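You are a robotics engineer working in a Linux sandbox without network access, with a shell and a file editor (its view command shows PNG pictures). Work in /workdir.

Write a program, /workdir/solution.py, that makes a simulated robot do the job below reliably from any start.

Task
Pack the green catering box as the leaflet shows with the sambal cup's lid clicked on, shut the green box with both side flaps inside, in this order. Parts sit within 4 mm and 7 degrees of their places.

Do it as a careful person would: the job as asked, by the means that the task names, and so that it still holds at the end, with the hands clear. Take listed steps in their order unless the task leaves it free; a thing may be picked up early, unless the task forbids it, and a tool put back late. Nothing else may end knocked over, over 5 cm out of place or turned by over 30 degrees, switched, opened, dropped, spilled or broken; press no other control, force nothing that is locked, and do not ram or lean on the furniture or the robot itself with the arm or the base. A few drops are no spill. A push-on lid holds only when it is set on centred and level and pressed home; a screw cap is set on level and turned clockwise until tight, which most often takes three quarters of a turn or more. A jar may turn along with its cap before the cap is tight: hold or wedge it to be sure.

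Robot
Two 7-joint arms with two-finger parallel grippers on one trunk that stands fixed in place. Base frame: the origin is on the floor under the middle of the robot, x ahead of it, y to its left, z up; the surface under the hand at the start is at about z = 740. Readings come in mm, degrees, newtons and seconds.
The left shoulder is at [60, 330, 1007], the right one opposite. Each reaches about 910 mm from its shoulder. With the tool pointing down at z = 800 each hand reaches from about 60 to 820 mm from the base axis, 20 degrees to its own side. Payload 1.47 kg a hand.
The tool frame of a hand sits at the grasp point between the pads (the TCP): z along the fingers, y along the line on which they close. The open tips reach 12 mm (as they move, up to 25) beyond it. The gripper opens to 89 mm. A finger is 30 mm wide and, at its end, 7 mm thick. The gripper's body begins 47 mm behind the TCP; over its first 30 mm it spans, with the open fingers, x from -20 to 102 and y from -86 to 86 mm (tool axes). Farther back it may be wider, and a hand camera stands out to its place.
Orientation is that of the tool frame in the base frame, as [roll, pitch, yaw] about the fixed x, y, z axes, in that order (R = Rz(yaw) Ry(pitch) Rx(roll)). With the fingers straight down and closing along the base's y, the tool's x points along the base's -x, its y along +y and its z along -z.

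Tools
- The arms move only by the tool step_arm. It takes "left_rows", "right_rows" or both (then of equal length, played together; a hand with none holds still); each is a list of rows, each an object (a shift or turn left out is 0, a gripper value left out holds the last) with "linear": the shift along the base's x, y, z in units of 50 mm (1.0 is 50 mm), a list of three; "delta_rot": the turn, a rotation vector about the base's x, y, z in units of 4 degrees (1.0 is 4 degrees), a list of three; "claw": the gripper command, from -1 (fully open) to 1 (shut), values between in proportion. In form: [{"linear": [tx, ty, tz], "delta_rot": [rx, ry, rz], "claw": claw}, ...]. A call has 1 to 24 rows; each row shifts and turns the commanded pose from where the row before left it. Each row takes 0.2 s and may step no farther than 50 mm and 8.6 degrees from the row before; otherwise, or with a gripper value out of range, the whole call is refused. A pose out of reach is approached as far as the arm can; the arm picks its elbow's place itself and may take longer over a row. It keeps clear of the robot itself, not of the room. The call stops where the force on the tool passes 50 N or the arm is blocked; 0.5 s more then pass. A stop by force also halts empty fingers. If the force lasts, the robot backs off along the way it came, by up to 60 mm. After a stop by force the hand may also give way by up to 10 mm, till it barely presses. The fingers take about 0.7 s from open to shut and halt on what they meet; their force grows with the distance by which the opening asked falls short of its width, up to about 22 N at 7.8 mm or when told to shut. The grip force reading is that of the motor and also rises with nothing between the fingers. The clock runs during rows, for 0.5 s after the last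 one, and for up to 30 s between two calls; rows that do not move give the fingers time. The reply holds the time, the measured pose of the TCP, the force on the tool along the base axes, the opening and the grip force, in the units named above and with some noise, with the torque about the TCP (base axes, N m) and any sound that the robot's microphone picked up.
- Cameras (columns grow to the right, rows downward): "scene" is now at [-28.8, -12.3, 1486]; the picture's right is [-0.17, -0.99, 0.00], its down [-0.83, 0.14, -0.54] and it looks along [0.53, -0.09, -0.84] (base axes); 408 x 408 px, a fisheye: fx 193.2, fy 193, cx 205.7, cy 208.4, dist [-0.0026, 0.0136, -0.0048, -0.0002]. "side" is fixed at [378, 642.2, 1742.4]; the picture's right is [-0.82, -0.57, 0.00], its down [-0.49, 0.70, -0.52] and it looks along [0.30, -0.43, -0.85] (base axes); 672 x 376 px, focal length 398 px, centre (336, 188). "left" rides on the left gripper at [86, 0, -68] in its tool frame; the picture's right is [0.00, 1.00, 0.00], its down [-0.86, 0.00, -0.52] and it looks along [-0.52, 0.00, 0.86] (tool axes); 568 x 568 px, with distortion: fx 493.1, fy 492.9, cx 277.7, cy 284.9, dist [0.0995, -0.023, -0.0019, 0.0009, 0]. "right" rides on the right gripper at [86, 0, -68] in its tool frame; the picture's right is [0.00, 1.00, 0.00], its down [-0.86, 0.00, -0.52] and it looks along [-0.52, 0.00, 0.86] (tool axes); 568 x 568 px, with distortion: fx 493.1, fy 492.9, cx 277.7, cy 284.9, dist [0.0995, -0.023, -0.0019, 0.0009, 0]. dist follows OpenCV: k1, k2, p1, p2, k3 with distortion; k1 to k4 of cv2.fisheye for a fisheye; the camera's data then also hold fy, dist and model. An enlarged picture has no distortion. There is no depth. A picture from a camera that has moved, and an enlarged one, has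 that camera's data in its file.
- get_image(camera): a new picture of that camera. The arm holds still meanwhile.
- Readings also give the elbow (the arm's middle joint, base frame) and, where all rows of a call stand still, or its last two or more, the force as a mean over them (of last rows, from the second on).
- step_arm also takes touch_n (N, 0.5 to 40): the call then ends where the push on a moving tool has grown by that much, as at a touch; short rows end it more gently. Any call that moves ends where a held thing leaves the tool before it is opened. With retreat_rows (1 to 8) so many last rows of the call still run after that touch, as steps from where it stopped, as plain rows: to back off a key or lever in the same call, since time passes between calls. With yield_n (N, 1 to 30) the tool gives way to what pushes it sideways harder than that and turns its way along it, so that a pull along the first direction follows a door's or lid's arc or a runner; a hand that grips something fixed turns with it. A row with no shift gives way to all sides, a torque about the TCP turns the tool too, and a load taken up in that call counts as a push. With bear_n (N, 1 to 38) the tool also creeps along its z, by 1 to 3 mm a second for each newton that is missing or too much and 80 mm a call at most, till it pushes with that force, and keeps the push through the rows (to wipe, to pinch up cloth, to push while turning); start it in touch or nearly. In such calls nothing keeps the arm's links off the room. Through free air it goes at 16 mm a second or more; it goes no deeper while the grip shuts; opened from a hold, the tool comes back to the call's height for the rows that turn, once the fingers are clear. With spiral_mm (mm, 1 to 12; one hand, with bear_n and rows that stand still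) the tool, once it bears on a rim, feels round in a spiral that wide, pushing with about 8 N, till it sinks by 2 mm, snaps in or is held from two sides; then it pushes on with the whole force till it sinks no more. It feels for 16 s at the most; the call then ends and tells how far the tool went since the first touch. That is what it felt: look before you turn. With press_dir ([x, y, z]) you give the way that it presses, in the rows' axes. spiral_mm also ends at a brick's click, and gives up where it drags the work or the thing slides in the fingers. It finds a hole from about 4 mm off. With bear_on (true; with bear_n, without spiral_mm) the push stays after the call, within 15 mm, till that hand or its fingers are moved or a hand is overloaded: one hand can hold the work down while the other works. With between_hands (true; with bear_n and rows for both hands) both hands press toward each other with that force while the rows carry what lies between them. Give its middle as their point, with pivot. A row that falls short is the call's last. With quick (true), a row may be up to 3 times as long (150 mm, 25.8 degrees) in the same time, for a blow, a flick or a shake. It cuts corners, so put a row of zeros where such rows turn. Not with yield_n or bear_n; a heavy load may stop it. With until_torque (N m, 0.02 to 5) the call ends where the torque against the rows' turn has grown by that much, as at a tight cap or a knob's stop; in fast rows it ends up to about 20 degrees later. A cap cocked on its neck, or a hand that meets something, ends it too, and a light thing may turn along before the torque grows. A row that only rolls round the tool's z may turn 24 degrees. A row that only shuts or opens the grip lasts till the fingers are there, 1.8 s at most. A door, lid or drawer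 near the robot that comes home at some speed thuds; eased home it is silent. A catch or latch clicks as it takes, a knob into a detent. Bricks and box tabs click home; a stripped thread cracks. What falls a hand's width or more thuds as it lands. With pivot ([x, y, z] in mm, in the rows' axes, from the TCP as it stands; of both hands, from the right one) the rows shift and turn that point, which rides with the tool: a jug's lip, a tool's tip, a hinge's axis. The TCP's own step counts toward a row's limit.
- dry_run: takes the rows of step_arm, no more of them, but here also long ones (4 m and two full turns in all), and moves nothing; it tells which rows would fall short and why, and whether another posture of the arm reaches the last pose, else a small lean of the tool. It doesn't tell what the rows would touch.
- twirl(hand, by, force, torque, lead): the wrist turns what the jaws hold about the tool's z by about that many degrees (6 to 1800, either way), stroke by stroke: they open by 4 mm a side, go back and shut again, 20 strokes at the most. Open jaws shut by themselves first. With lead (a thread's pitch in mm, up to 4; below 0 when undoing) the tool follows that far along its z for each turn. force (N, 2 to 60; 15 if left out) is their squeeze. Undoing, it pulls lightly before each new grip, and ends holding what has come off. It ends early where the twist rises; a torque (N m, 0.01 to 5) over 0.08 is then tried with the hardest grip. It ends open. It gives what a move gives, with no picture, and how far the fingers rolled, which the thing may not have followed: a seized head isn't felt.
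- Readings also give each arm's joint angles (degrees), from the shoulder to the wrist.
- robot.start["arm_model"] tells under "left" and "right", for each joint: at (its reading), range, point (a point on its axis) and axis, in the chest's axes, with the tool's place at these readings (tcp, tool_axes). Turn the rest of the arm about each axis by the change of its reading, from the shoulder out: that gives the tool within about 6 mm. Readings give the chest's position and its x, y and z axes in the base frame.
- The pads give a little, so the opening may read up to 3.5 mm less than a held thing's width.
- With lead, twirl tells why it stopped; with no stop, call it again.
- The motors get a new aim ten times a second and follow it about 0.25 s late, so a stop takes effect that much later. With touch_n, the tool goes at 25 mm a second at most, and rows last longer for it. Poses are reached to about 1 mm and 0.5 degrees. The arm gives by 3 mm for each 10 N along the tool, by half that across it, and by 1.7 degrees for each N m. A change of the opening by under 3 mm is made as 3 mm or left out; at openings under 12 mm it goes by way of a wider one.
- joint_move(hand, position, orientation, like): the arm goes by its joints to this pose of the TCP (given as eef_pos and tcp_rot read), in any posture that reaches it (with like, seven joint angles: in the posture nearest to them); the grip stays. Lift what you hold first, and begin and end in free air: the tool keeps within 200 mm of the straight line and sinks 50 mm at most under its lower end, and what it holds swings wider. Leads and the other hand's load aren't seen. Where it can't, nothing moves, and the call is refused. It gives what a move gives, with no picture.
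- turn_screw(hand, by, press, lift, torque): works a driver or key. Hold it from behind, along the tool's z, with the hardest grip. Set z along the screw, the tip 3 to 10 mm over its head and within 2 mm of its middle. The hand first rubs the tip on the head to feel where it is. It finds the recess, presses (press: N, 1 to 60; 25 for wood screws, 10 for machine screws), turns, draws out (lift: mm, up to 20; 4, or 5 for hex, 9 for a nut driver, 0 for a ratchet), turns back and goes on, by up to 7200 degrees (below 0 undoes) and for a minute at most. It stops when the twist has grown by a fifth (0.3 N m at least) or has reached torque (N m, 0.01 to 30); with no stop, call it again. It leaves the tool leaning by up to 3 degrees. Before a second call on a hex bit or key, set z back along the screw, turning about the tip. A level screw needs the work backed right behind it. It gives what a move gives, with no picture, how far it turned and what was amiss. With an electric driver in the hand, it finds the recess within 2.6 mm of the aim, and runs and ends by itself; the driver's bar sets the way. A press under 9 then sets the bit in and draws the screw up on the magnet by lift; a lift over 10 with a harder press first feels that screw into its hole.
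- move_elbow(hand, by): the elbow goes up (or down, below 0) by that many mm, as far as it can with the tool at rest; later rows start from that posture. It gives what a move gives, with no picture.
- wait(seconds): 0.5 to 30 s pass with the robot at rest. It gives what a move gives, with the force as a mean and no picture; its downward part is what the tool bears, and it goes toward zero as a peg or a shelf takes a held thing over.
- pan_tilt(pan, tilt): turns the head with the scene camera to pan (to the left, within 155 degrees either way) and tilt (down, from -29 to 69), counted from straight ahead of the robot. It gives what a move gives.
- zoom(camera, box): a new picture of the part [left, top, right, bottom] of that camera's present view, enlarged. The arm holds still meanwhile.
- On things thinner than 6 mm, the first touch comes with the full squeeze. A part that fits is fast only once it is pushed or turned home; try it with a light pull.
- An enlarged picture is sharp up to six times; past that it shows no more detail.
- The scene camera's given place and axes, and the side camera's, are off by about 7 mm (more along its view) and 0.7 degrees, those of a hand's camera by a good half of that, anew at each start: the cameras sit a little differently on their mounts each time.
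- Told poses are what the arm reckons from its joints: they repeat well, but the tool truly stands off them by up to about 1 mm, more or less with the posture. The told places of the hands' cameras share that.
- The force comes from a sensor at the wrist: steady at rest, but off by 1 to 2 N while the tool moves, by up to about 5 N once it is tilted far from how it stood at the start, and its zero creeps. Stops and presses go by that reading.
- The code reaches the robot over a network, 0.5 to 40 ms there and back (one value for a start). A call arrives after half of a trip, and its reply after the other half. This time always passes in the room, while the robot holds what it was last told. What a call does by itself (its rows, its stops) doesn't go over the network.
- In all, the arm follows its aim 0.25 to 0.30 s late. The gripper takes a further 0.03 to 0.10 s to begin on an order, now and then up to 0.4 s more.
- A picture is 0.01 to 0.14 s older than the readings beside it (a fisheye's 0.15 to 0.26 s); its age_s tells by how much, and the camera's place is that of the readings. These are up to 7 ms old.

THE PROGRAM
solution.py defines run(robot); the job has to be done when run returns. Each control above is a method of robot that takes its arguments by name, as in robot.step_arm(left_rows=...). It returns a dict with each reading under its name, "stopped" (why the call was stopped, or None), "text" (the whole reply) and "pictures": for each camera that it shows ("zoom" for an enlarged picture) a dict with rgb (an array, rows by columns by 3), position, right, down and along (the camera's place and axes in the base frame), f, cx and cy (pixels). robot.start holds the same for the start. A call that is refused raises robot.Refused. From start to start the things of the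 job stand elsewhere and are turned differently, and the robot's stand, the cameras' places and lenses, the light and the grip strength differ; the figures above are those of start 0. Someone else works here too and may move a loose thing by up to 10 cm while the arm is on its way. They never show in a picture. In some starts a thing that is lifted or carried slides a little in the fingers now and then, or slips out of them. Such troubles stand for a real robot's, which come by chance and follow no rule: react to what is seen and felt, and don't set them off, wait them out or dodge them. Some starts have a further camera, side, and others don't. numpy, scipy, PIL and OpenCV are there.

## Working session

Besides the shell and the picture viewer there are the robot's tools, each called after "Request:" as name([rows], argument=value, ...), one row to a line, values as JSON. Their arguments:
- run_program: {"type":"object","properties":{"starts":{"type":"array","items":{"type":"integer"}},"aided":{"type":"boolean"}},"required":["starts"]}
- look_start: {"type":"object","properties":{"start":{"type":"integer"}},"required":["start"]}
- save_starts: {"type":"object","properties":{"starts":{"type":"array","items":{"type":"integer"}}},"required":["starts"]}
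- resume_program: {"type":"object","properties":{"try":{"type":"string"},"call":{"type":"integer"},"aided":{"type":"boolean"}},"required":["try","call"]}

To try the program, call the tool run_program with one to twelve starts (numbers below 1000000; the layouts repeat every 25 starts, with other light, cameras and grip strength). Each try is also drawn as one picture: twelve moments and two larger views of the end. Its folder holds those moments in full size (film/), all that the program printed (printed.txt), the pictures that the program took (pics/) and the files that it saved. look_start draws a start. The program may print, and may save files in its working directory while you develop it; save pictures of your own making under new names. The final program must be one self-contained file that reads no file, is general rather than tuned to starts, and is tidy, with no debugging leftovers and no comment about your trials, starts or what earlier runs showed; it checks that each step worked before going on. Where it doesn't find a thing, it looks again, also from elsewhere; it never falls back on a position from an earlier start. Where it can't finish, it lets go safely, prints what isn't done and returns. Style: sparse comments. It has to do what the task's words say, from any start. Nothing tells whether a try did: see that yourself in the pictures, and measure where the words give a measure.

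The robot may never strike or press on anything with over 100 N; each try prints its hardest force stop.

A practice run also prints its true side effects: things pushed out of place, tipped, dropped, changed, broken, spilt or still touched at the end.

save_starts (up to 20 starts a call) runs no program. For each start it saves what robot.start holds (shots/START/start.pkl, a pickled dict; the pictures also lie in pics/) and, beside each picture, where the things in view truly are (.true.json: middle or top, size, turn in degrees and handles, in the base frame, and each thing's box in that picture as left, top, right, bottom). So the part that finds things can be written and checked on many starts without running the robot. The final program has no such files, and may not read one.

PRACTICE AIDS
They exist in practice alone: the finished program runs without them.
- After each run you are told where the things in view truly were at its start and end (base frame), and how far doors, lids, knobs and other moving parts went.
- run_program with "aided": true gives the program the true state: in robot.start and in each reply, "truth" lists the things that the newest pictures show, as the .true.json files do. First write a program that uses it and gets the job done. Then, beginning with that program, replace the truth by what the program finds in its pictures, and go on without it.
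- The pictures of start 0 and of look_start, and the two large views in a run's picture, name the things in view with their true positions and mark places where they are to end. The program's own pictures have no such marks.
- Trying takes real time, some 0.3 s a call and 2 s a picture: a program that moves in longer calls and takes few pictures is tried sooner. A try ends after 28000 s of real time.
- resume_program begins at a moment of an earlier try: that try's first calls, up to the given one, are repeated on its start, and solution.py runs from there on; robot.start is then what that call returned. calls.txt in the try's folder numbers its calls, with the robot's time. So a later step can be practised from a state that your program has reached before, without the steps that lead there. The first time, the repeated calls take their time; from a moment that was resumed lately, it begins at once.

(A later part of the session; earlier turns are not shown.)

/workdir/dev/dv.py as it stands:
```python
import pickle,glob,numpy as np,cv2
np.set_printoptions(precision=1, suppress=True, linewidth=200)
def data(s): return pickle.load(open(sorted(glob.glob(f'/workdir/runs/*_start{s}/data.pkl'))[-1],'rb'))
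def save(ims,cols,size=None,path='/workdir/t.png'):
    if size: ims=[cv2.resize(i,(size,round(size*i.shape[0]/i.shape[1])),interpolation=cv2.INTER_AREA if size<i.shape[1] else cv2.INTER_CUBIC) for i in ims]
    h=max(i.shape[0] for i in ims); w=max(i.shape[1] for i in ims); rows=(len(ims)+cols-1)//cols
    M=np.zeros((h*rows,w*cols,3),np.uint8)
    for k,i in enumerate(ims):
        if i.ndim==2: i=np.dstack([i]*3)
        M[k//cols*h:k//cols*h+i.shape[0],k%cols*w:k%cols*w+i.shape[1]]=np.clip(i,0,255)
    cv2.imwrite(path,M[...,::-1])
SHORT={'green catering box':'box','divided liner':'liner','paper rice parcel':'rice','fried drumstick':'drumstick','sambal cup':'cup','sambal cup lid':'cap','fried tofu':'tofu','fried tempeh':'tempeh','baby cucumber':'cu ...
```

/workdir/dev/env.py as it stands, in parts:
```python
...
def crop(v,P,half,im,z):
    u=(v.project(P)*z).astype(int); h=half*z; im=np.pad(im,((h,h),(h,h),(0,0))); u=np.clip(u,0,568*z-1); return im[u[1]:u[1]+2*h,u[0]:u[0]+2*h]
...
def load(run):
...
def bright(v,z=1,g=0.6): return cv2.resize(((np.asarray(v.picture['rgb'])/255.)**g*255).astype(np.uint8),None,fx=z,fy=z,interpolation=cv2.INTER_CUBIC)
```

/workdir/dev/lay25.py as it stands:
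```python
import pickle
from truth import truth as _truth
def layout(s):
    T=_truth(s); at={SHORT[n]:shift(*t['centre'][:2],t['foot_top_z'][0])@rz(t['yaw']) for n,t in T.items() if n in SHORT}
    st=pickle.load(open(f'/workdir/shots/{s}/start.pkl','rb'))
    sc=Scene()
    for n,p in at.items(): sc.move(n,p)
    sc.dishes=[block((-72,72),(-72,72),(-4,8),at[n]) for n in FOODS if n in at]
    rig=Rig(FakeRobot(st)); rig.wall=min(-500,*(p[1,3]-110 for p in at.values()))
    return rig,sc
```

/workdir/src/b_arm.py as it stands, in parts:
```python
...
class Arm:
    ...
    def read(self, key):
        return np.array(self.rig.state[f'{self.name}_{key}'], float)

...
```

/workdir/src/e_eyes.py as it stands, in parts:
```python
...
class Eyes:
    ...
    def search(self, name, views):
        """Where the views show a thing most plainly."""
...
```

```bash
cd /workdir && cat dev/wrap.py dev/res.py dev/x1.py dev.sh mk.sh dev/env.py dev/ed.py dev/l1.py dev/v5.py dev/v7.py
```

```text
# ================= dev only
import pickle, time as _time, traceback
np.set_printoptions(precision=1, suppress=True, linewidth=200)
SHORT={'green catering box':'box','divided liner':'liner','paper rice parcel':'rice','fried drumstick':'drumstick','sambal cup':'cup','sambal cup lid':'cap','fried tofu':'tofu','fried tempeh':'tempeh','baby cucumber':'cucumber'}
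TRACE=open('trace.txt','w'); TR={}; LOG=open('log.txt','w'); SHOTS=[]; J=[None]; NC=[0]; CTX=[]
def log(*a): print(f"[{NC[0]} {J[0].rig.state['time']:.0f}]",*a,file=LOG,flush=True)
def tpose(n):
    t=TR[n]; return shift(*t['centre'][:2],t['centre'][2]-t['size'][2]/2)@rz(t['yaw'])
def terr(n,P):
    if n not in TR or P is None: return ''
    T=tpose(n); per=360 if n in('box','liner','drumstick') else 180
    d=apply(P,(0,0,TR[n]['size'][2]/2))-TR[n]['centre']; d=d@level(P)[:3,:3]
    return f"err {d} "+('' if n in ROUND else f"{(yaw_of(P)-yaw_of(T)+per/2)%per-per/2:.1f}")
KNOWN={'stopped','text','time','chest position','chest axes','head pan, tilt','truth','arm_model','pictures'}|{h+'_'+k for h in('left','right') for k in('eef_pos','tcp_rot','contact_force','mean force','ft_torque','grip_width','finger_force','joint angles','elbow')}|{'taken'}|{h+" joints allow a turn about the tool's z of" for h in('left','right')}; SAID=set()
def joints(): return ' '.join(a.name[0]+str(a.read('joint angles').round().astype(int).tolist()).replace(' ','') for a in J[0].arms)
_call=Rig.call
def call(self,tool,**k):
    t0=self.state['time']; r=_call(self,tool,**k); NC[0]+=1
    if tool!='get_image':
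        hs=[a for a in self.arms if a.name+'_rows' in k or k.get('hand')==a.name]
        print(NC[0],'/'.join(CTX[-2:]),tool[:5],max([len(k.get(a.name+'_rows',[])) for a in self.arms]),f"{r['time']-t0:.1f}s",*[f"{a.name[0]} {a.pose[:3,3].round(1)} {a.read('joint angles').round().astype(int).tolist()} w{a.width} g{a.read('finger_force')} F{a.force}" for a in hs],file=TRACE,flush=True)
    for t in r.get('truth') or []: TR[SHORT.get(t['name'],t['name'])]=t
    if r.get('stopped'): log('STOP',tool,r['stopped'][:200],joints())
    extra=set(r)-KNOWN
    lines=[l for l in r['text'].split('\n') if l and l.split(':')[0] not in KNOWN and not l.startswith('stopped')]
    for l in lines:
        key=''.join(c for c in l if not c.isdigit())[:40]
        if key not in SAID or 'sound' in l or 'hear' in l: SAID.add(key); log('TEXT',tool,l[:260])
    return r
Rig.call=call
_snap=Eyes.snap
def snap(self,arm):
    v=_snap(self,arm); v.index=len(SHOTS)
    pic=dict(v.picture); pic['rgb']=cv2.imencode('.png',np.asarray(pic['rgb']))[1]
    SHOTS.append(dict(hand=arm.name,pic=pic,width=arm.width,truth=dict(TR),at=dict(self.scene.at),load=arm.load and tuple(arm.load[:2]),near=v.near,hinges=self.scene.hinges.copy(),ctx=list(CTX),call=NC[0],mount=arm.mount,grey=arm.grey,packed=self.scene.contents()))
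    if arm.load and arm.load.name in TR: log('  held',v.index,terr(arm.load.name,v.tool@arm.load.pose),'tilt',TR[arm.load.name].get('tilt'),arm.width,arm.read('finger_force'),'J3',arm.read('joint angles')[2])
    return v
Eyes.snap=snap
_fit=Eyes.fit
def fit(self,name,views,guess,*a,**k):
    f=_fit(self,name,views,guess,*a,**k)
    if not CTX or CTX[-1]!='search': log('  fit',name,[v.index for v in views],f'{f.agreement:.2f} moved {apart(f.pose,guess):.1f}',terr(name,f.pose),self.scene.hinges+f.hinges if name=='box' else '')
    return f
Eyes.fit=fit
def traced(cls,fn,after=None,quiet=False):
    f=getattr(cls,fn)
    def g(self,*a,**k):
        CTX.append(fn); t=_time.process_time()
        if not quiet: log(fn,*[x if isinstance(x,str) else x.name for x in a if isinstance(x,(str,Arm))])
        try: r=f(self,*a,**k)
        except Trouble as e: log('TROUBLE in',fn,e); raise
        finally: CTX.pop()
        if after: after(self,r,*a)
        return r
    setattr(cls,fn,g)
traced(Eyes,'search',lambda s,r,n,v:log('  search',n,len(v),f'{r[0]:.2f}',terr(n,r.pose)),True)
traced(Eyes,'calibrate',lambda s,r,*a:log('  mounts',*[np.r_[(inv(m.told_mount)@m.mount)[:3,3],10*turn_between(m.told_mount,m.mount)] for m in s.rig.arms],terr('box',s.scene.at.get('box'))))
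def desc(G): return f"{round(bearing(G[:3,1])+90)%360}/{np.degrees(np.arcsin(G[2,0])):.0f}"
traced(Job,'take',lambda s,r,n,w:log('  took',w.arm.name,desc(w.grasp),f'cost {w.cost:.0f} width {w.arm.width} force {w.arm.read("finger_force")}'))
for fn in ('bring','put','hunt','set_aside','set_box','shut','inspect','nudge','click','recover','tuck_in','press_lid'): traced(Job,fn)
def result(n):
    if n not in TR or 'box' not in TR: return '?'
    B=tpose('box'); want=Scene(); want.at['box']=B; want.at['liner']=want.target('liner'); want.at['cup']=want.target('cup'); W=want.target(n); per=360 if n in('liner','drumstick') else 180
    return f"{n[:4]}{apply(inv(W),TR[n]['centre'])-(0,0,TR[n]['size'][2]/2)}"+('' if n in ROUND else f"{(TR[n]['yaw']-yaw_of(B)+per/2)%per-per/2:.0f}")
def packed(s,r,n):
    log('  RESULT',result(n),'believed',s.scene.error(n),joints()); pickle.dump(dict(wall=s.rig.wall,at=s.scene.at,trodden=s.scene.trodden,hinges=s.scene.hinges,clicked=s.scene.clicked,dishes=s.scene.dishes,mounts=[(a.mount,a.told_mount,a.grey) for a in s.arms],start=START),open(f'state_{NC[0]}.pkl','wb'))
traced(Job,'pack',packed)
_grip=Arm.grip
def peek(arm,tag):
    n=arm.load.name; J[0].eyes.snap(arm)
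    if n in TR and n!='box': log('  '+tag,result(n),'tilt',TR[n]['tilt'],'box',TR['box']['centre'],TR['box']['yaw'],result('liner'),'lid',TR.get('box lid',{}).get('now'),'hand',arm.name[0],desc(inv(arm.load.pose)))
def grip(self,w):
    let=self.load and TR and CTX and CTX[-1]=='put'
    if let: peek(self,'BEFORE')
    r=_grip(self,w)
    if let: J[0].rig.call('wait',seconds=0.5); peek(self,'AFTER')
    if w<55 and w!=GRIP['box'].approach and w not in(18,44,40) and CTX and CTX[-1] in ('take','tuck_in','press_lid'): log('  grip',w,self.width,self.read('finger_force'))
    return r
Arm.grip=grip
_creep=Job.creep
def creep(self,arm,depth,idle,done,*a):
    z=arm.pose[:3,3]; n=NC[0]; r=_creep(self,arm,depth,idle,done,*a); log('  creep',depth,r,NC[0]-n,arm.pose[:3,3]-z,arm.force-idle,self.rig.heard[-30:]); return r
Job.creep=creep
_check=Job.check_load
def check_load(self,arm,view=None):
    if not arm.load: return
    n=arm.load.name; P=arm.pose@arm.load.pose; O=arm.load.origin
    try: return _check(self,arm,view)
    except Trouble:
        J[0].rig.call('wait',seconds=1); J[0].rig.call('get_image',camera='scene'); J[0].eyes.snap(arm); t=TR.get(n,{})
        log('  SLIP',n,CTX,'from',O[:3,3],'at',P[:3,3],'lies',t.get('centre'),t.get('yaw'),'tilt',t.get('tilt'),t.get('foot_top_z'),'box',self.scene.at.get('box',np.eye(4))[:2,3]); raise
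Job.check_load=check_load
_swing=Arm.swing
def swing(self,pose,like):
    q=self.read('joint angles'); r=_swing(self,pose,like)
    if np.abs(self.read('joint angles')-like).max()>6: log('  POSTURE',self.name,q.round(),'like',like.round(),'got',self.read('joint angles').round(),pose[:3,3].round())
    return r
Arm.swing=swing
_travel=Job.travel
def travel(self,arm,*goals,**k):
    try: return _travel(self,arm,*goals,**k)
    except Trouble as e:
        if 'no free way' in str(e):
            log('  NOWAY',arm.name,arm.pose[:3,3],joints(),goals[0][:3,3],len(goals)); pickle.dump(dict(scene=vars(self.scene),state={k:v for k,v in self.rig.state.items() if k!='pictures'},arm=arm.name,goals=goals,wall=self.rig.wall,load=arm.load and tuple(arm.load)),open(f'noway_{NC[0]}.pkl','wb'))
        raise
Job.travel=travel
_insist=Job.insist
def insist(self,action):
    try: return _insist(self,action)
    except Trouble as e:
        n=(self.lost+[None])[0]
        if n in(None,'box','liner','cup') or any(a.load for a in self.arms): raise
        print('SKIP',n,e); self.scene.at.pop(n,None); self.lost=[]
Job.insist=insist
_init=Job.__init__
def init(self,robot): _init(self,robot); J[0]=self
Job.__init__=init
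_run=run
def run(robot):
    global START
    START={k:v for k,v in robot.start.items() if k!='pictures'}; START['pictures']={h:robot.start['pictures'][h] for h in ('left','right') if h in robot.start.get('pictures',{})}
    t=_time.process_time()
    try: _run(robot)
    except Exception: log(traceback.format_exc()); print(traceback.format_exc()[-300:])
    pickle.dump(dict(shots=SHOTS,start=START),open('shots.pkl','wb'))
    print(f"t={J[0].rig.state['time']:.0f} cpu={_time.process_time()-t:.0f}",*([result(n) for n in ORDER] if TR else []))


class Proxy:
    def __init__(s,robot,start): s.robot,s.start=robot,start
    def __getattr__(s,k): return getattr(s.robot,k)
def resumed(robot,path):
    global START
    st=pickle.load(open(path,'rb')); START=st['start']; job=Job(Proxy(robot,START))
    job.rig.wall=st.get('wall',-500); job.scene.at.update(st['at']); job.scene.trodden[:]=st.get('trodden',[]); job.scene.clicked=st.get('clicked'); job.scene.dishes=st.get('dishes',[]); job.scene.hinges[:]=st.get('hinges',(107,0,0))
    for a,(m,t,g) in zip(job.arms,st['mounts']): a.mount,a.told_mount,a.grey=m,t,g
    job.rig.call('wait',seconds=0.5)
    return job
def run(robot):
    job=resumed(robot,RESUME); t=_time.process_time()
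    try: experiment(job)
    except Exception: log(traceback.format_exc()); print(traceback.format_exc()[-300:])
    pickle.dump(dict(shots=SHOTS,start=START),open('shots.pkl','wb'))
    print(f"t={J[0].rig.state['time']:.0f} cpu={_time.process_time()-t:.0f}")
def state(tag):
    r=J[0].rig.call('get_image',camera='scene')
    print(tag,joints(),*[a.read('contact_force') for a in J[0].arms],*[a.width for a in J[0].arms],*[f"{t['name']}:{t.get('now')}" for t in r.get('truth',[]) if 'now' in t])
RESUME='/workdir/runs/033_start7/state_439.pkl'
NAMES=('drumstick','rice','cap','tofu','tempeh','cucumber')
def report(job):
    job.inspect(); at=job.scene.at
    print(' '.join(f"{n[:4]}{(inv(job.scene.target(n))@at[n])[:2,3]}" for n in NAMES),'| liner',(inv(at['box'])@at['liner'])[:2,3],at['box'][:2,3])
    print('   T',*[result(n) for n in ('liner',)+NAMES])
def experiment(job):
    report(job); at=job.scene.at
    for k in range(2):
        for n in NAMES:
            d=(job.scene.target(n)-at[n])[:2,3]
            if norm(d)>1: job.slide(n,d)
        report(job)
    for d in ((2,0),(0,2.5),(-2,-2.5)):
        for n in NAMES: job.slide(n,at['liner'][:2,:2]@d)
        print('by',d); report(job)
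#!/bin/bash
cd /workdir; cat src/*.py dev/wrap.py "$@" > solution.py; python3 -m py_compile solution.py
#!/bin/bash
cd /workdir; cat "$@" > solution.py; python3 -m py_compile solution.py
import sys,time; sys.path.insert(0,'/workdir/dev')
from dv import *
import os
exec(''.join(open(f'/workdir/src/{n}').read() for n in sorted(os.listdir('/workdir/src')) if n.endswith('.py')))
np.set_printoptions(precision=1, suppress=True, linewidth=200)
STARTS=(0,1,2,4,5,8,10,14,15,17,18)
class FakeRobot:
    def __init__(s,start): s.start=start
def setup(k):
    d=data(k); rig=Rig(FakeRobot(d['start'])); views={}
    for s in d['shots']:
        arm=getattr(rig,s['hand']); rig.state[arm.name+'_grip_width']=s['width']
        v=views[SHORT.get(s['tag'],s['tag']),s['hand'][0]]=View(arm,s['pic']); v.near=[]
    T={SHORT[n]:shift(*t['centre'][:2],t['foot_top_z'][0])@rz(t['yaw']) for n,t in d['truth'].items() if n in SHORT}
    return rig,views,T
def balance(rig,V):
    for a in rig.arms:
        px=np.concatenate([v.raw[:350:4,::4].reshape(-1,3) for key,v in V.items() if v.arm is a and key[0].startswith('sur')])+1
        a.grey=(np.median(px/px[:,1:2],0)*np.median(px[:,1])).astype(np.float32)
def draw(v,parts,im=None,z=1,col=(255,0,255),cover=(),common=False):
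    if im is None: im=cv2.resize(((np.asarray(v.picture['rgb'])/255.)**0.8*255).astype(np.uint8),None,fx=z,fy=z,interpolation=cv2.INTER_CUBIC)
    a,b,s,n=v.outline(parts,4 if z==1 else 2,common=common); P=np.vstack(parts); P=P[a]+s*(P[b]-P[a]); uv=v.project(P)[~hidden(list(cover),P,v.camera[:3,3])]
    for u in ((uv+0.5)*z-0.5).round().astype(int):
        if 0<=u[0]<im.shape[1] and 0<=u[1]<im.shape[0]: im[u[1]:u[1]+1+(z>2),u[0]:u[0]+1+(z>2)]=col
    return im
def crop(v,P,half,im,z):
    u=(v.project(P)*z).astype(int); h=half*z; im=np.pad(im,((h,h),(h,h),(0,0))); u=np.clip(u,0,568*z-1); return im[u[1]:u[1]+2*h,u[0]:u[0]+2*h]
def calibrated(k):
    rig,V,T=setup(k); balance(rig,V); f=f'/workdir/data/cal{k}.npy'
    if os.path.exists(f): x=np.load(f)
    else:
        sc=Scene(); sc.at=T; ft=[]; terms=[]
        for key,v in V.items():
            i=0 if v.arm is rig.left else 6
            def cam(x,v=v,i=i): return nudged(v.tool@v.arm.told_mount,x[i:i+6])
            terms.append((v,'box',v.fingers(),lambda x,cam=cam:(cam(x),[apply(T['box']@shift(x[12],x[13],0)@rz(x[14]),p) for p in box_form(105+x[15],[0,0])])))
            terms.append((v,'liner',v.fingers()+sc.blocks('liner'),lambda x,cam=cam:(cam(x),[apply(T['liner']@shift(x[16],x[17],0)@rz(x[18]),FORMS['liner'][0])])))
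            if key[0].startswith('sur'): ft.append((v,'fingers',carried(v.tool,[finger_blocks(v.width)[i] for i in (1,6)]),lambda x,v=v,cam=cam:(cam(x),[apply(v.tool,p) for p in pad_form(v.width)])))
        x,q,n=adjust(ft,np.zeros(12),[3,3,5,.3,.3,.3]*2,[45,30,15,6,3,3])
        x,q,n=adjust(terms+ft,np.r_[x,np.zeros(7)],[5,5,8,1,1,1]*2+[3,3,1,2]+[3,3,1],[10,6,3,3]); np.save(f,x)
    rig.left.mount=nudged(rig.left.told_mount,x[:6]); rig.right.mount=nudged(rig.right.told_mount,x[6:12])
    return rig,V,T
SH={v:k for k,v in SHORT.items()}
def load(run):
    import glob,pickle
    d=pickle.load(open(glob.glob(f'/workdir/runs/*{run}/shots.pkl')[-1] if '_' in run else sorted(glob.glob(f'/workdir/runs/*_start{run}/shots.pkl'))[-1],'rb'))
    rig=Rig(FakeRobot(d['start'])); V=[]
    for s in d['shots']:
        arm=getattr(rig,s['hand']); rig.state[arm.name+'_grip_width']=s['width']; arm.load=s['load'] and Load(s['load'][0],s['load'][1],Scene().shape(s['load'][0]),None); s['pic']['rgb']=cv2.imdecode(s['pic']['rgb'],1)
        v=View(arm,s['pic']); v.near=s.get('near',[]); v.s=s; v.index=len(V); arm.mount=s['mount']; arm.grey=s['grey']; V.append(v)
        v.T={n:shift(*t['centre'][:2],t['foot_top_z'][0])@rz(t['yaw']) for n,t in s['truth'].items() if n in SH}
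    return rig,V
def bright(v,z=1,g=0.6): return cv2.resize(((np.asarray(v.picture['rgb'])/255.)**g*255).astype(np.uint8),None,fx=z,fy=z,interpolation=cv2.INTER_CUBIC)
def sub(path,old,new):
    path='/workdir/'+path; s=open(path).read(); assert s.count(old)==1,(path,old,s.count(old)); open(path,'w').write(s.replace(old,new))
def between(path,a,b,new):
    path='/workdir/'+path; s=open(path).read(); i=s.index(a); j=s.index(b,i) if b else len(s); open(path,'w').write(s[:i]+new+s[j:])
import sys,re,glob,numpy as np,pickle
run=sys.argv[1]
rows={}
for f in sorted(glob.glob(f'/workdir/runs/{run}_start*/log.txt')):
    s=f.split('start')[1].split('/')[0]; b=None
    for l in open(f):
        m=re.search(r'(BEFORE|AFTER|RESULT) (\w+)\[([^\]]*)\](-?\d+)?( tilt (\d+))?',l)
        if not m: continue
        v=[float(x) for x in m[3].split()]+[float(m[4] or 0),float(m[6] or 0)]
        if m[1]=='BEFORE': b=v
        elif m[1]=='AFTER': a=v
        elif b and abs(v[0])<20 and abs(v[1])<20: rows.setdefault(m[2],[]).append(f"{s}:({b[0]:.0f},{b[1]:.0f},{b[2]:.0f},{b[3]:.0f}d,t{b[4]:.0f})>({a[0]:.0f},{a[1]:.0f},{a[3]:.0f}d,t{a[4]:.0f})>({v[0]:.0f},{v[1]:.0f})"); b=None
for k,v in rows.items(): print(k,' '.join(v).replace('-0,','0,').replace('-0)','0)'))
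exec(open('/workdir/dev/env.py').read())
rig,V=load(sys.argv[1]); ims=[bright(V[int(i)]) for i in sys.argv[3:]]
save(ims,int(sys.argv[2]),1560//int(sys.argv[2]))
exec(open('/workdir/dev/env.py').read())
# usage: v7.py name half run:idx ...
name=sys.argv[1]; half=int(sys.argv[2]); ims=[]; L={}
for a in sys.argv[3:]:
    run,i=a.split(':')
    if run not in L: L[run]=load(run)
    rig,V=L[run]; v=V[int(i)]; v.arm.mount=v.s['mount']; z=3
    im=bright(v,z,0.8); P=v.T[name]
    im=draw(v,form(name,P,v.s['hinges']),im,z,common=name=='cup')
    ims.append(crop(v,middle(name,P),half,im,z))
save(ims,4,390)
```

```bash
cd /workdir && grep -h "SLIP" runs/*/log.txt | cut -c1-260 | head -40; grep -l "left the tool" runs/*/log.txt | tr '\n' ' '; cat dev/p3.py; python3 - <<'E'
import json
d=json.load(open('/workdir/shots/0/pics/000_scene.true.json'))
for t in (d if isinstance(d,list) else d.get('things',d)): print(t)
E
```

```text
[277 378]   SLIP cucumber ['pack', 'put'] from [ 684.4 -203.3  744.9] at [ 495.5 -167.2  812.1] lies {'name': 'baby cucumber', 'centre': [541.0, -151.0, 753.0], 'size': [55.0, 26.0, 25.0], 'yaw': 3.0, 'tilt': 74, 'foot_top_z': [736.0, 770.0]} box [462.5  34. ]
[259 352]   SLIP tempeh ['pack', 'put'] from [ 756.  -233.1  742.2] at [ 408.  -157.6  812. ] lies {'name': 'fried tempeh', 'centre': [455.0, -165.0, 756.0], 'size': [21.0, 57.0, 32.0], 'yaw': -97.0, 'tilt': 0, 'foot_top_z': [740.0, 772.0]} box [434.6  32.8]
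[221 312]   SLIP tofu ['pack', 'take'] from [ 652.3 -272.4  745.1] at [ 652.5 -272.4  758.4] lies {'name': 'fried tofu', 'centre': [651.0, -272.0, 771.0], 'size': [27.0, 56.0, 29.0], 'yaw': -96.0, 'tilt': 0, 'foot_top_z': [757.0, 786.0]} box [434.6 -34.8]
[137 190]   SLIP rice ['pack', 'bring'] from [703.1 418.2 744. ] at [703.1 418.4 782.7] lies [702.0, 418.0, 764.0] -81.0 tilt 0 [744.0, 784.0] box [467.   35.8]
[190 262]   SLIP rice ['pack', 'bring'] from [711.8 359.9 744. ] at [711.8 360.7 782.7] lies [710.0, 361.0, 764.0] -79.0 tilt 0 [744.0, 784.0] box [466.9  36.1]
[218 295]   SLIP rice ['pack', 'bring'] from [710.2 361.8 744. ] at [709.8 362.3 786.4] lies [709.0, 362.0, 764.0] -78.0 tilt 0 [744.0, 784.0] box [467.1  36.2]
[247 329]   SLIP rice ['pack', 'bring'] from [708.6 362.9 744. ] at [709.2 362.8 787.8] lies [707.0, 363.0, 764.0] -77.0 tilt 0 [744.0, 784.0] box [467.2  35.8]
[235 316]   SLIP rice ['pack', 'bring'] from [727.6 374.1 744. ] at [728.8 374.8 789.7] lies [727.0, 374.0, 764.0] -87.0 tilt 0 [744.0, 784.0] box [465.8  -1.3]
[264 350]   SLIP rice ['pack', 'bring'] from [726.6 375.1 744. ] at [726.  375.3 781. ] lies [726.0, 376.0, 764.0] -86.0 tilt 0 [744.0, 784.0] box [466.2  -1. ]
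[161 215]   SLIP rice ['pack', 'bring'] from [703.1 418.6 744. ] at [703.1 418.9 813.4] lies [703.0, 389.0, 764.0] -39.0 tilt 0 [744.0, 784.0] box [467.3  35. ]
[190 248]   SLIP rice ['pack', 'bring'] from [703.5 390.4 744. ] at [441.1 217.2 811.9] lies [466.0, 254.0, 760.0] -129.0 tilt 0 [740.0, 780.0] box [467.1  35.1]
[640 819]   SLIP cucumber ['pack', 'bring'] from [ 707.9 -191.4  744. ] at [ 466.9 -245.   811.7] lies [539.0, -260.0, 752.0] 70.0 tilt 0 [740.0, 765.0] box [469.7  -0.8]
runs/021_start11/log.txt runs/021_start2/log.txt runs/023_start11/log.txt runs/023_start12/log.txt runs/023_start6/log.txt runs/024_start1/log.txt runs/024_start7/log.txt runs/024_start9/log.txt runs/026_start1/log.txt runs/027_start1/log.txt runs/028_start1/log.txt runs/032_start1/log.txt runs/032_start5/log.txt runs/033_start1/log.txt runs/033_start5/log.txt runs/033_start7/log.txt exec(open('/workdir/dev/env.py').read()); exec(open('/workdir/dev/lay25.py').read())
def desc(G): return f"{round(bearing(G[:3,1])+90)%360}/{np.degrees(np.arcsin(G[2,0])):.0f}"
for s in [int(a) for a in sys.argv[1:]] or range(25):
    rig,sc=layout(s); rig.wall=min(-500,*(p[1,3]-110 for p in sc.at.values())); t=time.time(); best=None; n=0
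    if len(sc.at)<9: print(s,'missing',set(ORDER)-set(sc.at)); continue
    for pose,inway in itertools.islice(box_spots(rig.arms,sc),5):
        n+=1
        w=[None] if pose is sc.at['box'] else transfers(rig.arms,sc,'box',pose)
        if not w: continue
        h=hard_things(rig.arms,sc,pose)
        if best is None or h<best[0]: best=(h,pose,w[0]); IW=inway
        if h==0: break
    t1=time.time()-t
    if best is None: print(s,'NO SPOT',n); continue
    h,pose,w=best; out=[f"box {pose[:2,3].round()} {yaw_of(pose):.0f} n{n} h{h} {IW or ''}"]
    for name in ('box',)+ORDER:
        goal=pose if name=='box' else sc.target(name)
        if name=='box' and w is None: continue
        t=time.time(); w=best_transfer(rig.arms,sc,name,goal) or best_transfer(rig.arms,sc,name,goal,3); txt='NONE'
        if w:
            held=w.turn@w.grasp; body=hand_blocks(GRIP[name].width)+carried(inv(held),sc.shape(name))
            r=route(w.arm,hover(sc.at[name],held),hover(goal,w.grasp),body,sc.obstacles(name)+carried(w.arm.other.rest,hand_blocks(OPEN)),sc.at['box'])
            txt=f"{w.arm.name[0]}{desc(w.grasp)}"+(f"c{w.cost:.0f}" if w.cost>70 else '')+(f" h{max(p[2,3] for p in r)-r[-1][2,3]:.0f}" if max(p[2,3] for p in r)-r[-1][2,3]>8 else '')+(f" {time.time()-t:.0f}s" if time.time()-t>4 else '')
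        out.append(f"{name[:3]}:{txt}"); sc.move(name,goal)
    print(s,' '.join(out),flush=True)
{'name': 'green catering box', 'centre': [452.0, 110.0, 769.0], 'size': [212.0, 139.0, 57.0], 'yaw': -27.0, 'tilt': 0, 'foot_top_z': [740.0, 797.0], 'box': [135, 187, 183, 237]}
{'name': 'divided liner', 'centre': [453.0, 334.0, 753.0], 'size': [176.0, 120.0, 26.0], 'yaw': 92.0, 'tilt': 0, 'foot_top_z': [740.0, 766.0], 'box': [97, 206, 133, 235]}
{'name': 'paper rice parcel', 'centre': [698.0, 314.0, 764.0], 'size': [54.0, 75.0, 40.0], 'yaw': -96.0, 'tilt': 0, 'foot_top_z': [744.0, 784.0], 'box': [117, 171, 129, 186]}
{'name': 'baby cucumber', 'centre': [607.0, -250.0, 756.0], 'size': [55.0, 26.0, 25.0], 'yaw': -17.0, 'tilt': 0, 'foot_top_z': [744.0, 769.0]}
{'name': 'fried drumstick', 'centre': [686.0, 204.0, 760.0], 'size': [98.0, 42.0, 32.0], 'yaw': -88.0, 'tilt': 0, 'foot_top_z': [744.0, 776.0]}
{'name': 'sambal cup', 'centre': [609.0, -98.0, 755.0], 'size': [40.0, 40.0, 30.0], 'yaw': -180.0, 'tilt': 0, 'foot_top_z': [740.0, 770.0], 'box': [198, 176, 206, 185]}
{'name': 'fried tofu', 'centre': [599.0, -314.0, 758.0], 'size': [27.0, 56.0, 29.0], 'yaw': -102.0, 'tilt': 0, 'foot_top_z': [744.0, 773.0], 'box': [240, 173, 246, 184]}
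{'name': 'fried tempeh', 'centre': [591.0, -377.0, 760.0], 'size': [21.0, 57.0, 32.0], 'yaw': -93.0, 'tilt': 0, 'foot_top_z': [744.0, 776.0], 'box': [252, 172, 258, 183]}
{'name': 'sambal cup lid', 'centre': [810.0, 30.0, 745.0], 'size': [45.0, 45.0, 10.0], 'yaw': 100.0, 'tilt': 0, 'foot_top_z': [740.0, 750.0]}
{'name': 'lid side flap', 'centre': [381.0, 241.0, 856.0], 'handles': [[356.0, 249.0, 839.0]], 'moves': 'turns', 'axis': [0.12, 0.22, 0.97], 'pivot': [393.0, 217.0, 797.0], 'now': -0.0, 'shut_open': [101.0, 0.0], 'box': [118, 203, 133, 230]}
{'name': 'box lid', 'centre': [491.0, 186.0, 865.0], 'handles': [[499.0, 202.0, 932.0]], 'moves': 'turns', 'axis': [0.89, -0.46, 0.0], 'pivot': [393.0, 217.0, 797.0], 'now': -8.1, 'shut_open': [97.0, 0.0], 'box': [118, 165, 156, 222]}
{'name': 'lid side flap', 'centre': [600.0, 128.0, 856.0], 'handles': [[621.0, 112.0, 839.0]], 'moves': 'turns', 'axis': [-0.12, -0.22, -0.97], 'pivot': [585.0, 147.0, 894.0], 'now': -0.0, 'shut_open': [101.0, 0.0], 'box': [142, 165, 160, 184]}
{'name': 'shallow steel dish', 'centre': [691.0, 249.0, 746.0], 'size': [250.0, 130.0, 12.0], 'yaw': -96.0, 'tilt': 0, 'foot_top_z': [740.0, 752.0], 'box': [112, 168, 159, 191]}
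```

```bash
cd /workdir && ls runs/023_start6 runs/033_start0; for f in runs/033_start*/log.txt runs/032_start*/log.txt; do echo $f; python3 - $f <<'E'
import sys,re
cur=None; seq=[]
for l in open(sys.argv[1]):
    m=re.search(r'\] take (\w+)',l)
    if m: cur=m[1]; seq=[]
    m=re.search(r'held \d+ err \[([^\]]*)\] ?(-?[\d.]+)? tilt (\d+)',l)
    if m: seq.append([float(x) for x in m[1].split()]+[float(m[2] or 0),float(m[3])])
    if 'BEFORE' in l and seq:
        import numpy as np
        s=np.array(seq); d=s[-1]-s[0]
        if np.abs(d[:3]).max()>2 or abs(d[3])>3 or s[:,4].max()>3: print('  ',cur,' '.join(str(x.round().astype(int).tolist()).replace(' ','') for x in s))
        seq=[]
E
done; ls -la --time-style=full-iso runs/033_start0 runs/032_start0 | head -30
```

```text
runs/023_start6:
calls.txt
film
film.png
log.txt
pics
printed.txt
shots.pkl
solution.py
state_106.pkl
state_135.pkl
state_79.pkl

runs/033_start0:
calls.txt
film
film.png
log.txt
pics
printed.txt
shots.pkl
solution.py
state_153.pkl
state_188.pkl
state_223.pkl
state_321.pkl
state_429.pkl
state_461.pkl
state_495.pkl
state_577.pkl
runs/033_start0/log.txt
runs/033_start1/log.txt
runs/033_start2/log.txt
   rice [1,0,0,1,0] [0,0,3,2,5] [-1,-1,3,2,5] [-1,0,3,2,5]
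runs/033_start3/log.txt
runs/033_start4/log.txt
   tofu [3,-1,0,-3,0] [0,0,1,-2,0] [0,-1,0,-2,0] [0,0,0,-3,1]
   tempeh [3,-3,0,-1,0] [0,-2,0,0,0] [0,-2,0,0,0] [0,-2,0,-1,0]
   cucumber [-2,-2,0,2,0] [-3,0,-1,1,0] [-3,0,0,2,0] [-2,0,0,2,0]
runs/033_start5/log.txt
   rice [2,1,0,1,0] [0,-1,0,1,1] [-1,0,0,1,0] [0,-1,0,0,0]
   cucumber [-5,-1,4,0,0] [-5,1,5,0,0] [-4,2,5,0,0] [-5,2,4,0,0]
runs/033_start6/log.txt
runs/033_start7/log.txt
   tofu [1,-5,1,-2,0] [0,-2,1,-2,0] [1,-2,1,-2,1] [1,-2,1,-2,0]
runs/032_start0/log.txt
runs/032_start1/log.txt
runs/032_start2/log.txt
runs/032_start3/log.txt
runs/032_start4/log.txt
runs/032_start5/log.txt
   drumstick [-1,0,0,0,0] [-1,-1,3,-4,5] [-2,-1,2,-4,5] [-2,-2,2,-4,5]
   rice [1,1,0,0,0] [-1,-1,0,0,0] [0,0,0,0,0] [-1,-1,0,0,0]
runs/032_start6/log.txt
runs/032_start7/log.txt
runs/032_start0:
total 18648
drwxr-xr-x  4 agent agent     4096 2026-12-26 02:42:41.086076797 +0000 .
drwxr-xr-x 77 agent agent     4096 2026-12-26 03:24:09.894181770 +0000 ..
-rw-r--r--  1 agent agent     2682 1970-01-01 00:00:00.000000000 +0000 calls.txt
drwxr-xr-x  2 agent agent     4096 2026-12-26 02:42:41.070076796 +0000 film
-rw-r--r--  1 agent agent   928460 1970-01-01 00:00:00.000000000 +0000 film.png
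-rw-r--r--  1 agent agent     3430 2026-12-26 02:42:21.498075970 +0000 log.txt
drwxr-xr-x  2 agent agent     4096 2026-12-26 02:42:18.024649139 +0000 pics
-rw-r--r--  1 agent agent      522 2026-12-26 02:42:21.514075971 +0000 printed.txt
-rw-r--r--  1 agent agent 18054526 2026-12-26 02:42:21.510075971 +0000 shots.pkl
-rw-r--r--  1 agent agent    81122 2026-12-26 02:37:53.001397960 +0000 solution.py

runs/033_start0:
total 82592
drwxr-xr-x  4 agent agent     4096 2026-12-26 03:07:50.356195287 +0000 .
drwxr-xr-x 77 agent agent     4096 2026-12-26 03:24:09.894181770 +0000 ..
-rw-r--r--  1 agent agent    13112 1970-01-01 00:00:00.000000000 +0000 calls.txt
drwxr-xr-x  2 agent agent     4096 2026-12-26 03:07:50.290140452 +0000 film
-rw-r--r--  1 agent agent   910412 1970-01-01 00:00:00.000000000 +0000 film.png
-rw-r--r--  1 agent agent    27419 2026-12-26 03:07:27.274139482 +0000 log.txt
drwxr-xr-x  2 agent agent    12288 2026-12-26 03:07:27.142873354 +0000 pics
-rw-r--r--  1 agent agent      714 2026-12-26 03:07:28.734139543 +0000 printed.txt
-rw-r--r--  1 agent agent 67880362 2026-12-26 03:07:28.730139543 +0000 shots.pkl
-rw-r--r--  1 agent agent    81174 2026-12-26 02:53:19.624368962 +0000 solution.py
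-rw-r--r--  1 agent agent  1947509 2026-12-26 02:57:22.025471730 +0000 state_153.pkl
-rw-r--r--  1 agent agent  1947877 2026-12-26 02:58:20.250258566 +0000 state_188.pkl
-rw-r--r--  1 agent agent  1948291 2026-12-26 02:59:10.084456420 +0000 state_223.pkl
-rw-r--r--  1 agent agent  1949809 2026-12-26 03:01:12.168708552 +0000 state_321.pkl
-rw-r--r--  1 agent agent  1950729 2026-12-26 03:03:29.604734163 +0000 state_429.pkl
```

```bash
cd /workdir && cat > dev/t1.py <<'E'
import pickle,sys,glob
for f in sorted(glob.glob(f'/workdir/runs/{sys.argv[1]}*/shots.pkl')):
    d=pickle.load(open(f,'rb')); last=None; print(f.split('/')[-2])
    out=[]
    for s in d['shots']:
        if s['ctx'] and s['ctx'][-1]=='inspect' or s is d['shots'][-1]:
            t=' '.join(f"{n[:4]}{s['truth'][n]['tilt']}" for n in ('liner','drumstick','rice','cup','cap','tofu','tempeh','cucumber') if n in s['truth'] and s['truth'][n]['tilt'])
            if t!=last: out.append(f"{s['call']}:{t}")
            last=t
    print('  ',' | '.join(out))
E
python3 dev/t1.py 035; python3 dev/t1.py 033; python3 dev/t1.py 024; cat runs/035_start7/printed.txt
```

```text
035_start7
   3:
033_start0
   91:
033_start1
   85:
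033_start2
   87:
033_start3
   92:
033_start4
   90:
033_start5
   118:
033_start6
   89:
033_start7
   90:
024_start0
   87:
024_start1
   80: | 313:cucu96
024_start10
   84:
024_start2
   84:
024_start3
   88:
024_start4
   106: | 228:cap14 | 261:cap16
024_start5
   84:
024_start7
   86:
024_start8
   83:
024_start9
   82: | 255:tofu93
drum[-0.2  2. ] rice[-3.5  3.1] cap[-3.9  1.9] tofu[-1.2  1.7] temp[-1.7  1.4] cucu[ 2.7 -0.5] | liner [-0.2 -0.6] [432.1  -0.1]
   T line[ 0.   0.  -0.5]0 drum[-0.5  2.  -0.5]0 rice[-2.6  2.3 -1.5]2 cap[-4.   1.4 -0.5] tofu[-1.   1.7 -1. ]2 temp[-2.4  1.2 -1.5]0 cucu[ 2.3 -0.1 -1. ]-3
drum[0.4 1.6] rice[ 0.8 -0.2] cap[-1.8 -0.1] tofu[ 1.  -1.1] temp[-0.2 -0.2] cucu[ 0.1 -0.6] | liner [-0.4 -1. ] [429.6   0.3]
   T line[ 0.   0.  -0.5]0 drum[-0.5  1.  -0.5]0 rice[ 0.5 -0.7 -1.5]3 cap[-2.  -0.5 -0.5] tofu[ 1.1 -1.2 -1. ]1 temp[-0.3 -0.7 -1.5]0 cucu[ 0.3 -1.2 -1. ]-3
drum[0.7 0.6] rice[-0.1  0.1] cap[-1.6  0. ] tofu[ 0.8 -0.8] temp[-0.1 -0.3] cucu[ 0.1 -0.7] | liner [-0.4 -0.7] [432.1  -0.2]
   T line[ 0.   0.  -0.5]0 drum[ 0.5  0.1 -0.5]0 rice[ 0.5 -0.7 -1.5]3 cap[-1.  -0.5 -0.5] tofu[ 1.1 -1.2 -1. ]1 temp[-0.3 -0.7 -1.5]0 cucu[ 0.3 -1.2 -1. ]-3
by (2, 0)
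drum[3.  1.3] rice[1.8 0.4] cap[-0.7  0.5] tofu[ 2.  -0.2] temp[ 1.  -0.2] cucu[ 0.5 -1.1] | liner [-0.3 -0.4] [429.4   0.1]
   T line[ 0.   0.  -0.5]0 drum[ 2.5  1.1 -0.5]0 rice[ 1.5 -0.6 -1.5]3 cap[ 0.  -0.5 -0.5] tofu[ 3.1 -1.2 -1. ]2 temp[ 1.7 -0.7 -1.5]0 cucu[ 1.3 -2.2 -1. ]-2
by (0, 2.5)
drum[2.5 2.6] rice[2.2 2.3] cap[-1.8  1.5] tofu[1.1 2.1] temp[0.3 1.6] cucu[0.3 0.1] | liner [-0.4 -1.2] [430.3  -0. ]
   T line[ 0.   0.  -0.5]0 drum[ 2.5  3.1 -0.5]0 rice[ 2.4  2.4 -1.5]3 cap[-1.   0.5 -0.5] tofu[ 2.   1.8 -1. ]2 temp[ 0.6  1.3 -1.5]0 cucu[ 0.3 -0.2 -1. ]-2
by (-2, -2.5)
drum[0.8 2. ] rice[1.2 0.5] cap[-4.1 -1.1] tofu[0.4 0.6] temp[-0.6 -0.7] cucu[-2.1 -3.1] | liner [-0.5 -1. ] [430.2   0.2]
   T line[ 0.   0.  -0.5]0 drum[ 0.5  2.1 -0.5]0 rice[ 0.5  0.3 -1.5]3 cap[-3.9 -1.6 -0.5] tofu[ 0.  -0.3 -1. ]2 temp[-0.3 -0.7 -1.5]0 cucu[-1.6 -3.2 -1. ]-2
t=1004 cpu=7
```

```bash
cd /workdir && grep -n "cucumber\|SLIP" runs/024_start1/log.txt | tail -22 | cut -c1-200; grep -n "tofu\|SLIP" runs/024_start9/log.txt | tail -22 | cut -c1-200
```

```text
11:[18 22]   search cucumber 8 0.68 err [0.1 5.6 0.5] -1.2
186:[260 360] pack cucumber
187:[260 360] take cucumber
188:[262 363]   fit cucumber [77] 0.97 moved 1.4 err [-1.5  1.5  0.5] -0.5 
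189:[265 366]   fit cucumber [78] 0.89 moved 2.2 err [-2.6  2.7  2.1] -0.3 
190:[265 366]   fit cucumber [77, 78] 0.82 moved 1.5 err [-2.1  2.5  1.4] -0.3 
197:[277 378]   SLIP cucumber ['pack', 'put'] from [ 684.4 -203.3  744.9] at [ 495.5 -167.2  812.1] lies {'name': 'baby cucumber', 'centre': [541.0, -151.0, 753.0], 'size': [55.0, 26.0, 25.0], 'yaw': 
198:[277 378] TROUBLE in put the cucumber slipped out of the fingers
199:[277 378] TROUBLE in pack the cucumber slipped out of the fingers
200:[278 379] hunt cucumber
201:[283 386]   search cucumber 2 0.82 err [ 0.2 -1.9  3.5] 0.2
202:[283 386] pack cucumber
203:[283 386] take cucumber
204:[286 396]   fit cucumber [83] 0.94 moved 2.9 err [0.5 1.  3.5] -2.2 
205:[290 412]   fit cucumber [84] 0.72 moved 3.1 err [ 2.6 -0.7  5.3] 1.4 
206:[290 412]   fit cucumber [83, 84] 0.69 moved 1.7 err [1.7 0.3 2.4] 1.5 
225:[318 447]   fit cucumber [89, 90] 0.76 moved 3.1 err [ 0.2 -0.3  0.2] -0.1 
9:[18 23]   search tofu 8 0.94 err [-0.3 -1.9  0.5] -0.0
136:[205 297] pack tofu
137:[205 297] take tofu
138:[207 300]   fit tofu [61] 0.93 moved 1.1 err [ 0.3 -1.1  0.5] 0.0 
139:[210 303]   fit tofu [62] 0.89 moved 1.4 err [-0.3 -1.4  1.7] 0.2 
140:[210 303]   fit tofu [61, 62] 0.89 moved 1.2 err [-0.2 -1.3  1.6] 0.2 
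145:[221 312]   SLIP tofu ['pack', 'take'] from [ 652.3 -272.4  745.1] at [ 652.5 -272.4  758.4] lies {'name': 'fried tofu', 'centre': [651.0, -272.0, 771.0], 'size': [27.0, 56.0, 29.0], 'yaw': -96.0,
146:[221 312] TROUBLE in take the tofu slipped out of the fingers
147:[221 312] TROUBLE in pack the tofu slipped out of the fingers
148:[222 313] hunt tofu
150:[227 320]   search tofu 2 0.67 err [-2.7  1.3  6.5] 25.3
151:[227 320] pack tofu
152:[227 320] take tofu
153:[229 322]   fit tofu [67] 0.65 moved 3.9 err [ 0.8 -0.3  6.5] 26.9 
154:[232 326]   fit tofu [68] 0.66 moved 10.6 err [ 1.  -9.6 11.5] 26.6 
155:[232 326]   fit tofu [67, 68] 0.55 moved 4.2 err [ 0.9 -0.5 10.7] 27.6 
163:[247 344]   BEFORE tofu[278.6 344.   -7. ]80 tilt 93 box [434.0, -35.0, 769.0] -90.0 line[ 1.  -2.  -0.5]0
165:[250 346]   AFTER tofu[278.6 344.   -7. ]80 tilt 93 box [434.0, -35.0, 769.0] -90.0 line[ 1.  -2.  -0.5]0
172:[257 358]   fit tofu [73, 74] 0.11 moved 2.8 err [-276.7 -343.5    6.2] -80.4 
173:[257 358]   RESULT tofu[278.6 344.   -7. ]80 l[-6,-18,0,103,13,96,86] r[48,-20,-1,149,-39,31,68]
195:[287 396]   fit tofu [81, 82] 0.12 moved 4.2 err [-276.2 -340.7    6.8] -79.8 
220:[318 436]   fit tofu [89, 90] 0.12 moved 4.1 err [-277.7 -340.6    6.9] -79.5 
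```

```bash
cd /workdir && cat > dev/v8.py <<'E'
exec(open('/workdir/dev/env.py').read())
# usage: v8.py name half run:idx ...   plain crops
name=sys.argv[1]; half=int(sys.argv[2]); ims=[]; L={}
for a in sys.argv[3:]:
    run,i=a.split(':')
    if run not in L: L[run]=load(run)
    rig,V=L[run]; v=V[int(i)]; v.arm.mount=v.s['mount']; z=3
    ims.append(crop(v,np.array(v.s['truth'][name]['centre']),half,bright(v,z,0.8),z))
save(ims,4,390)
E
python3 dev/v8.py cucumber 90 024_start1:77 024_start1:78 024_start1:79 024_start1:83 024_start1:84 024_start1:85 024_start1:89 024_start1:90
```

```text
(no output)
```

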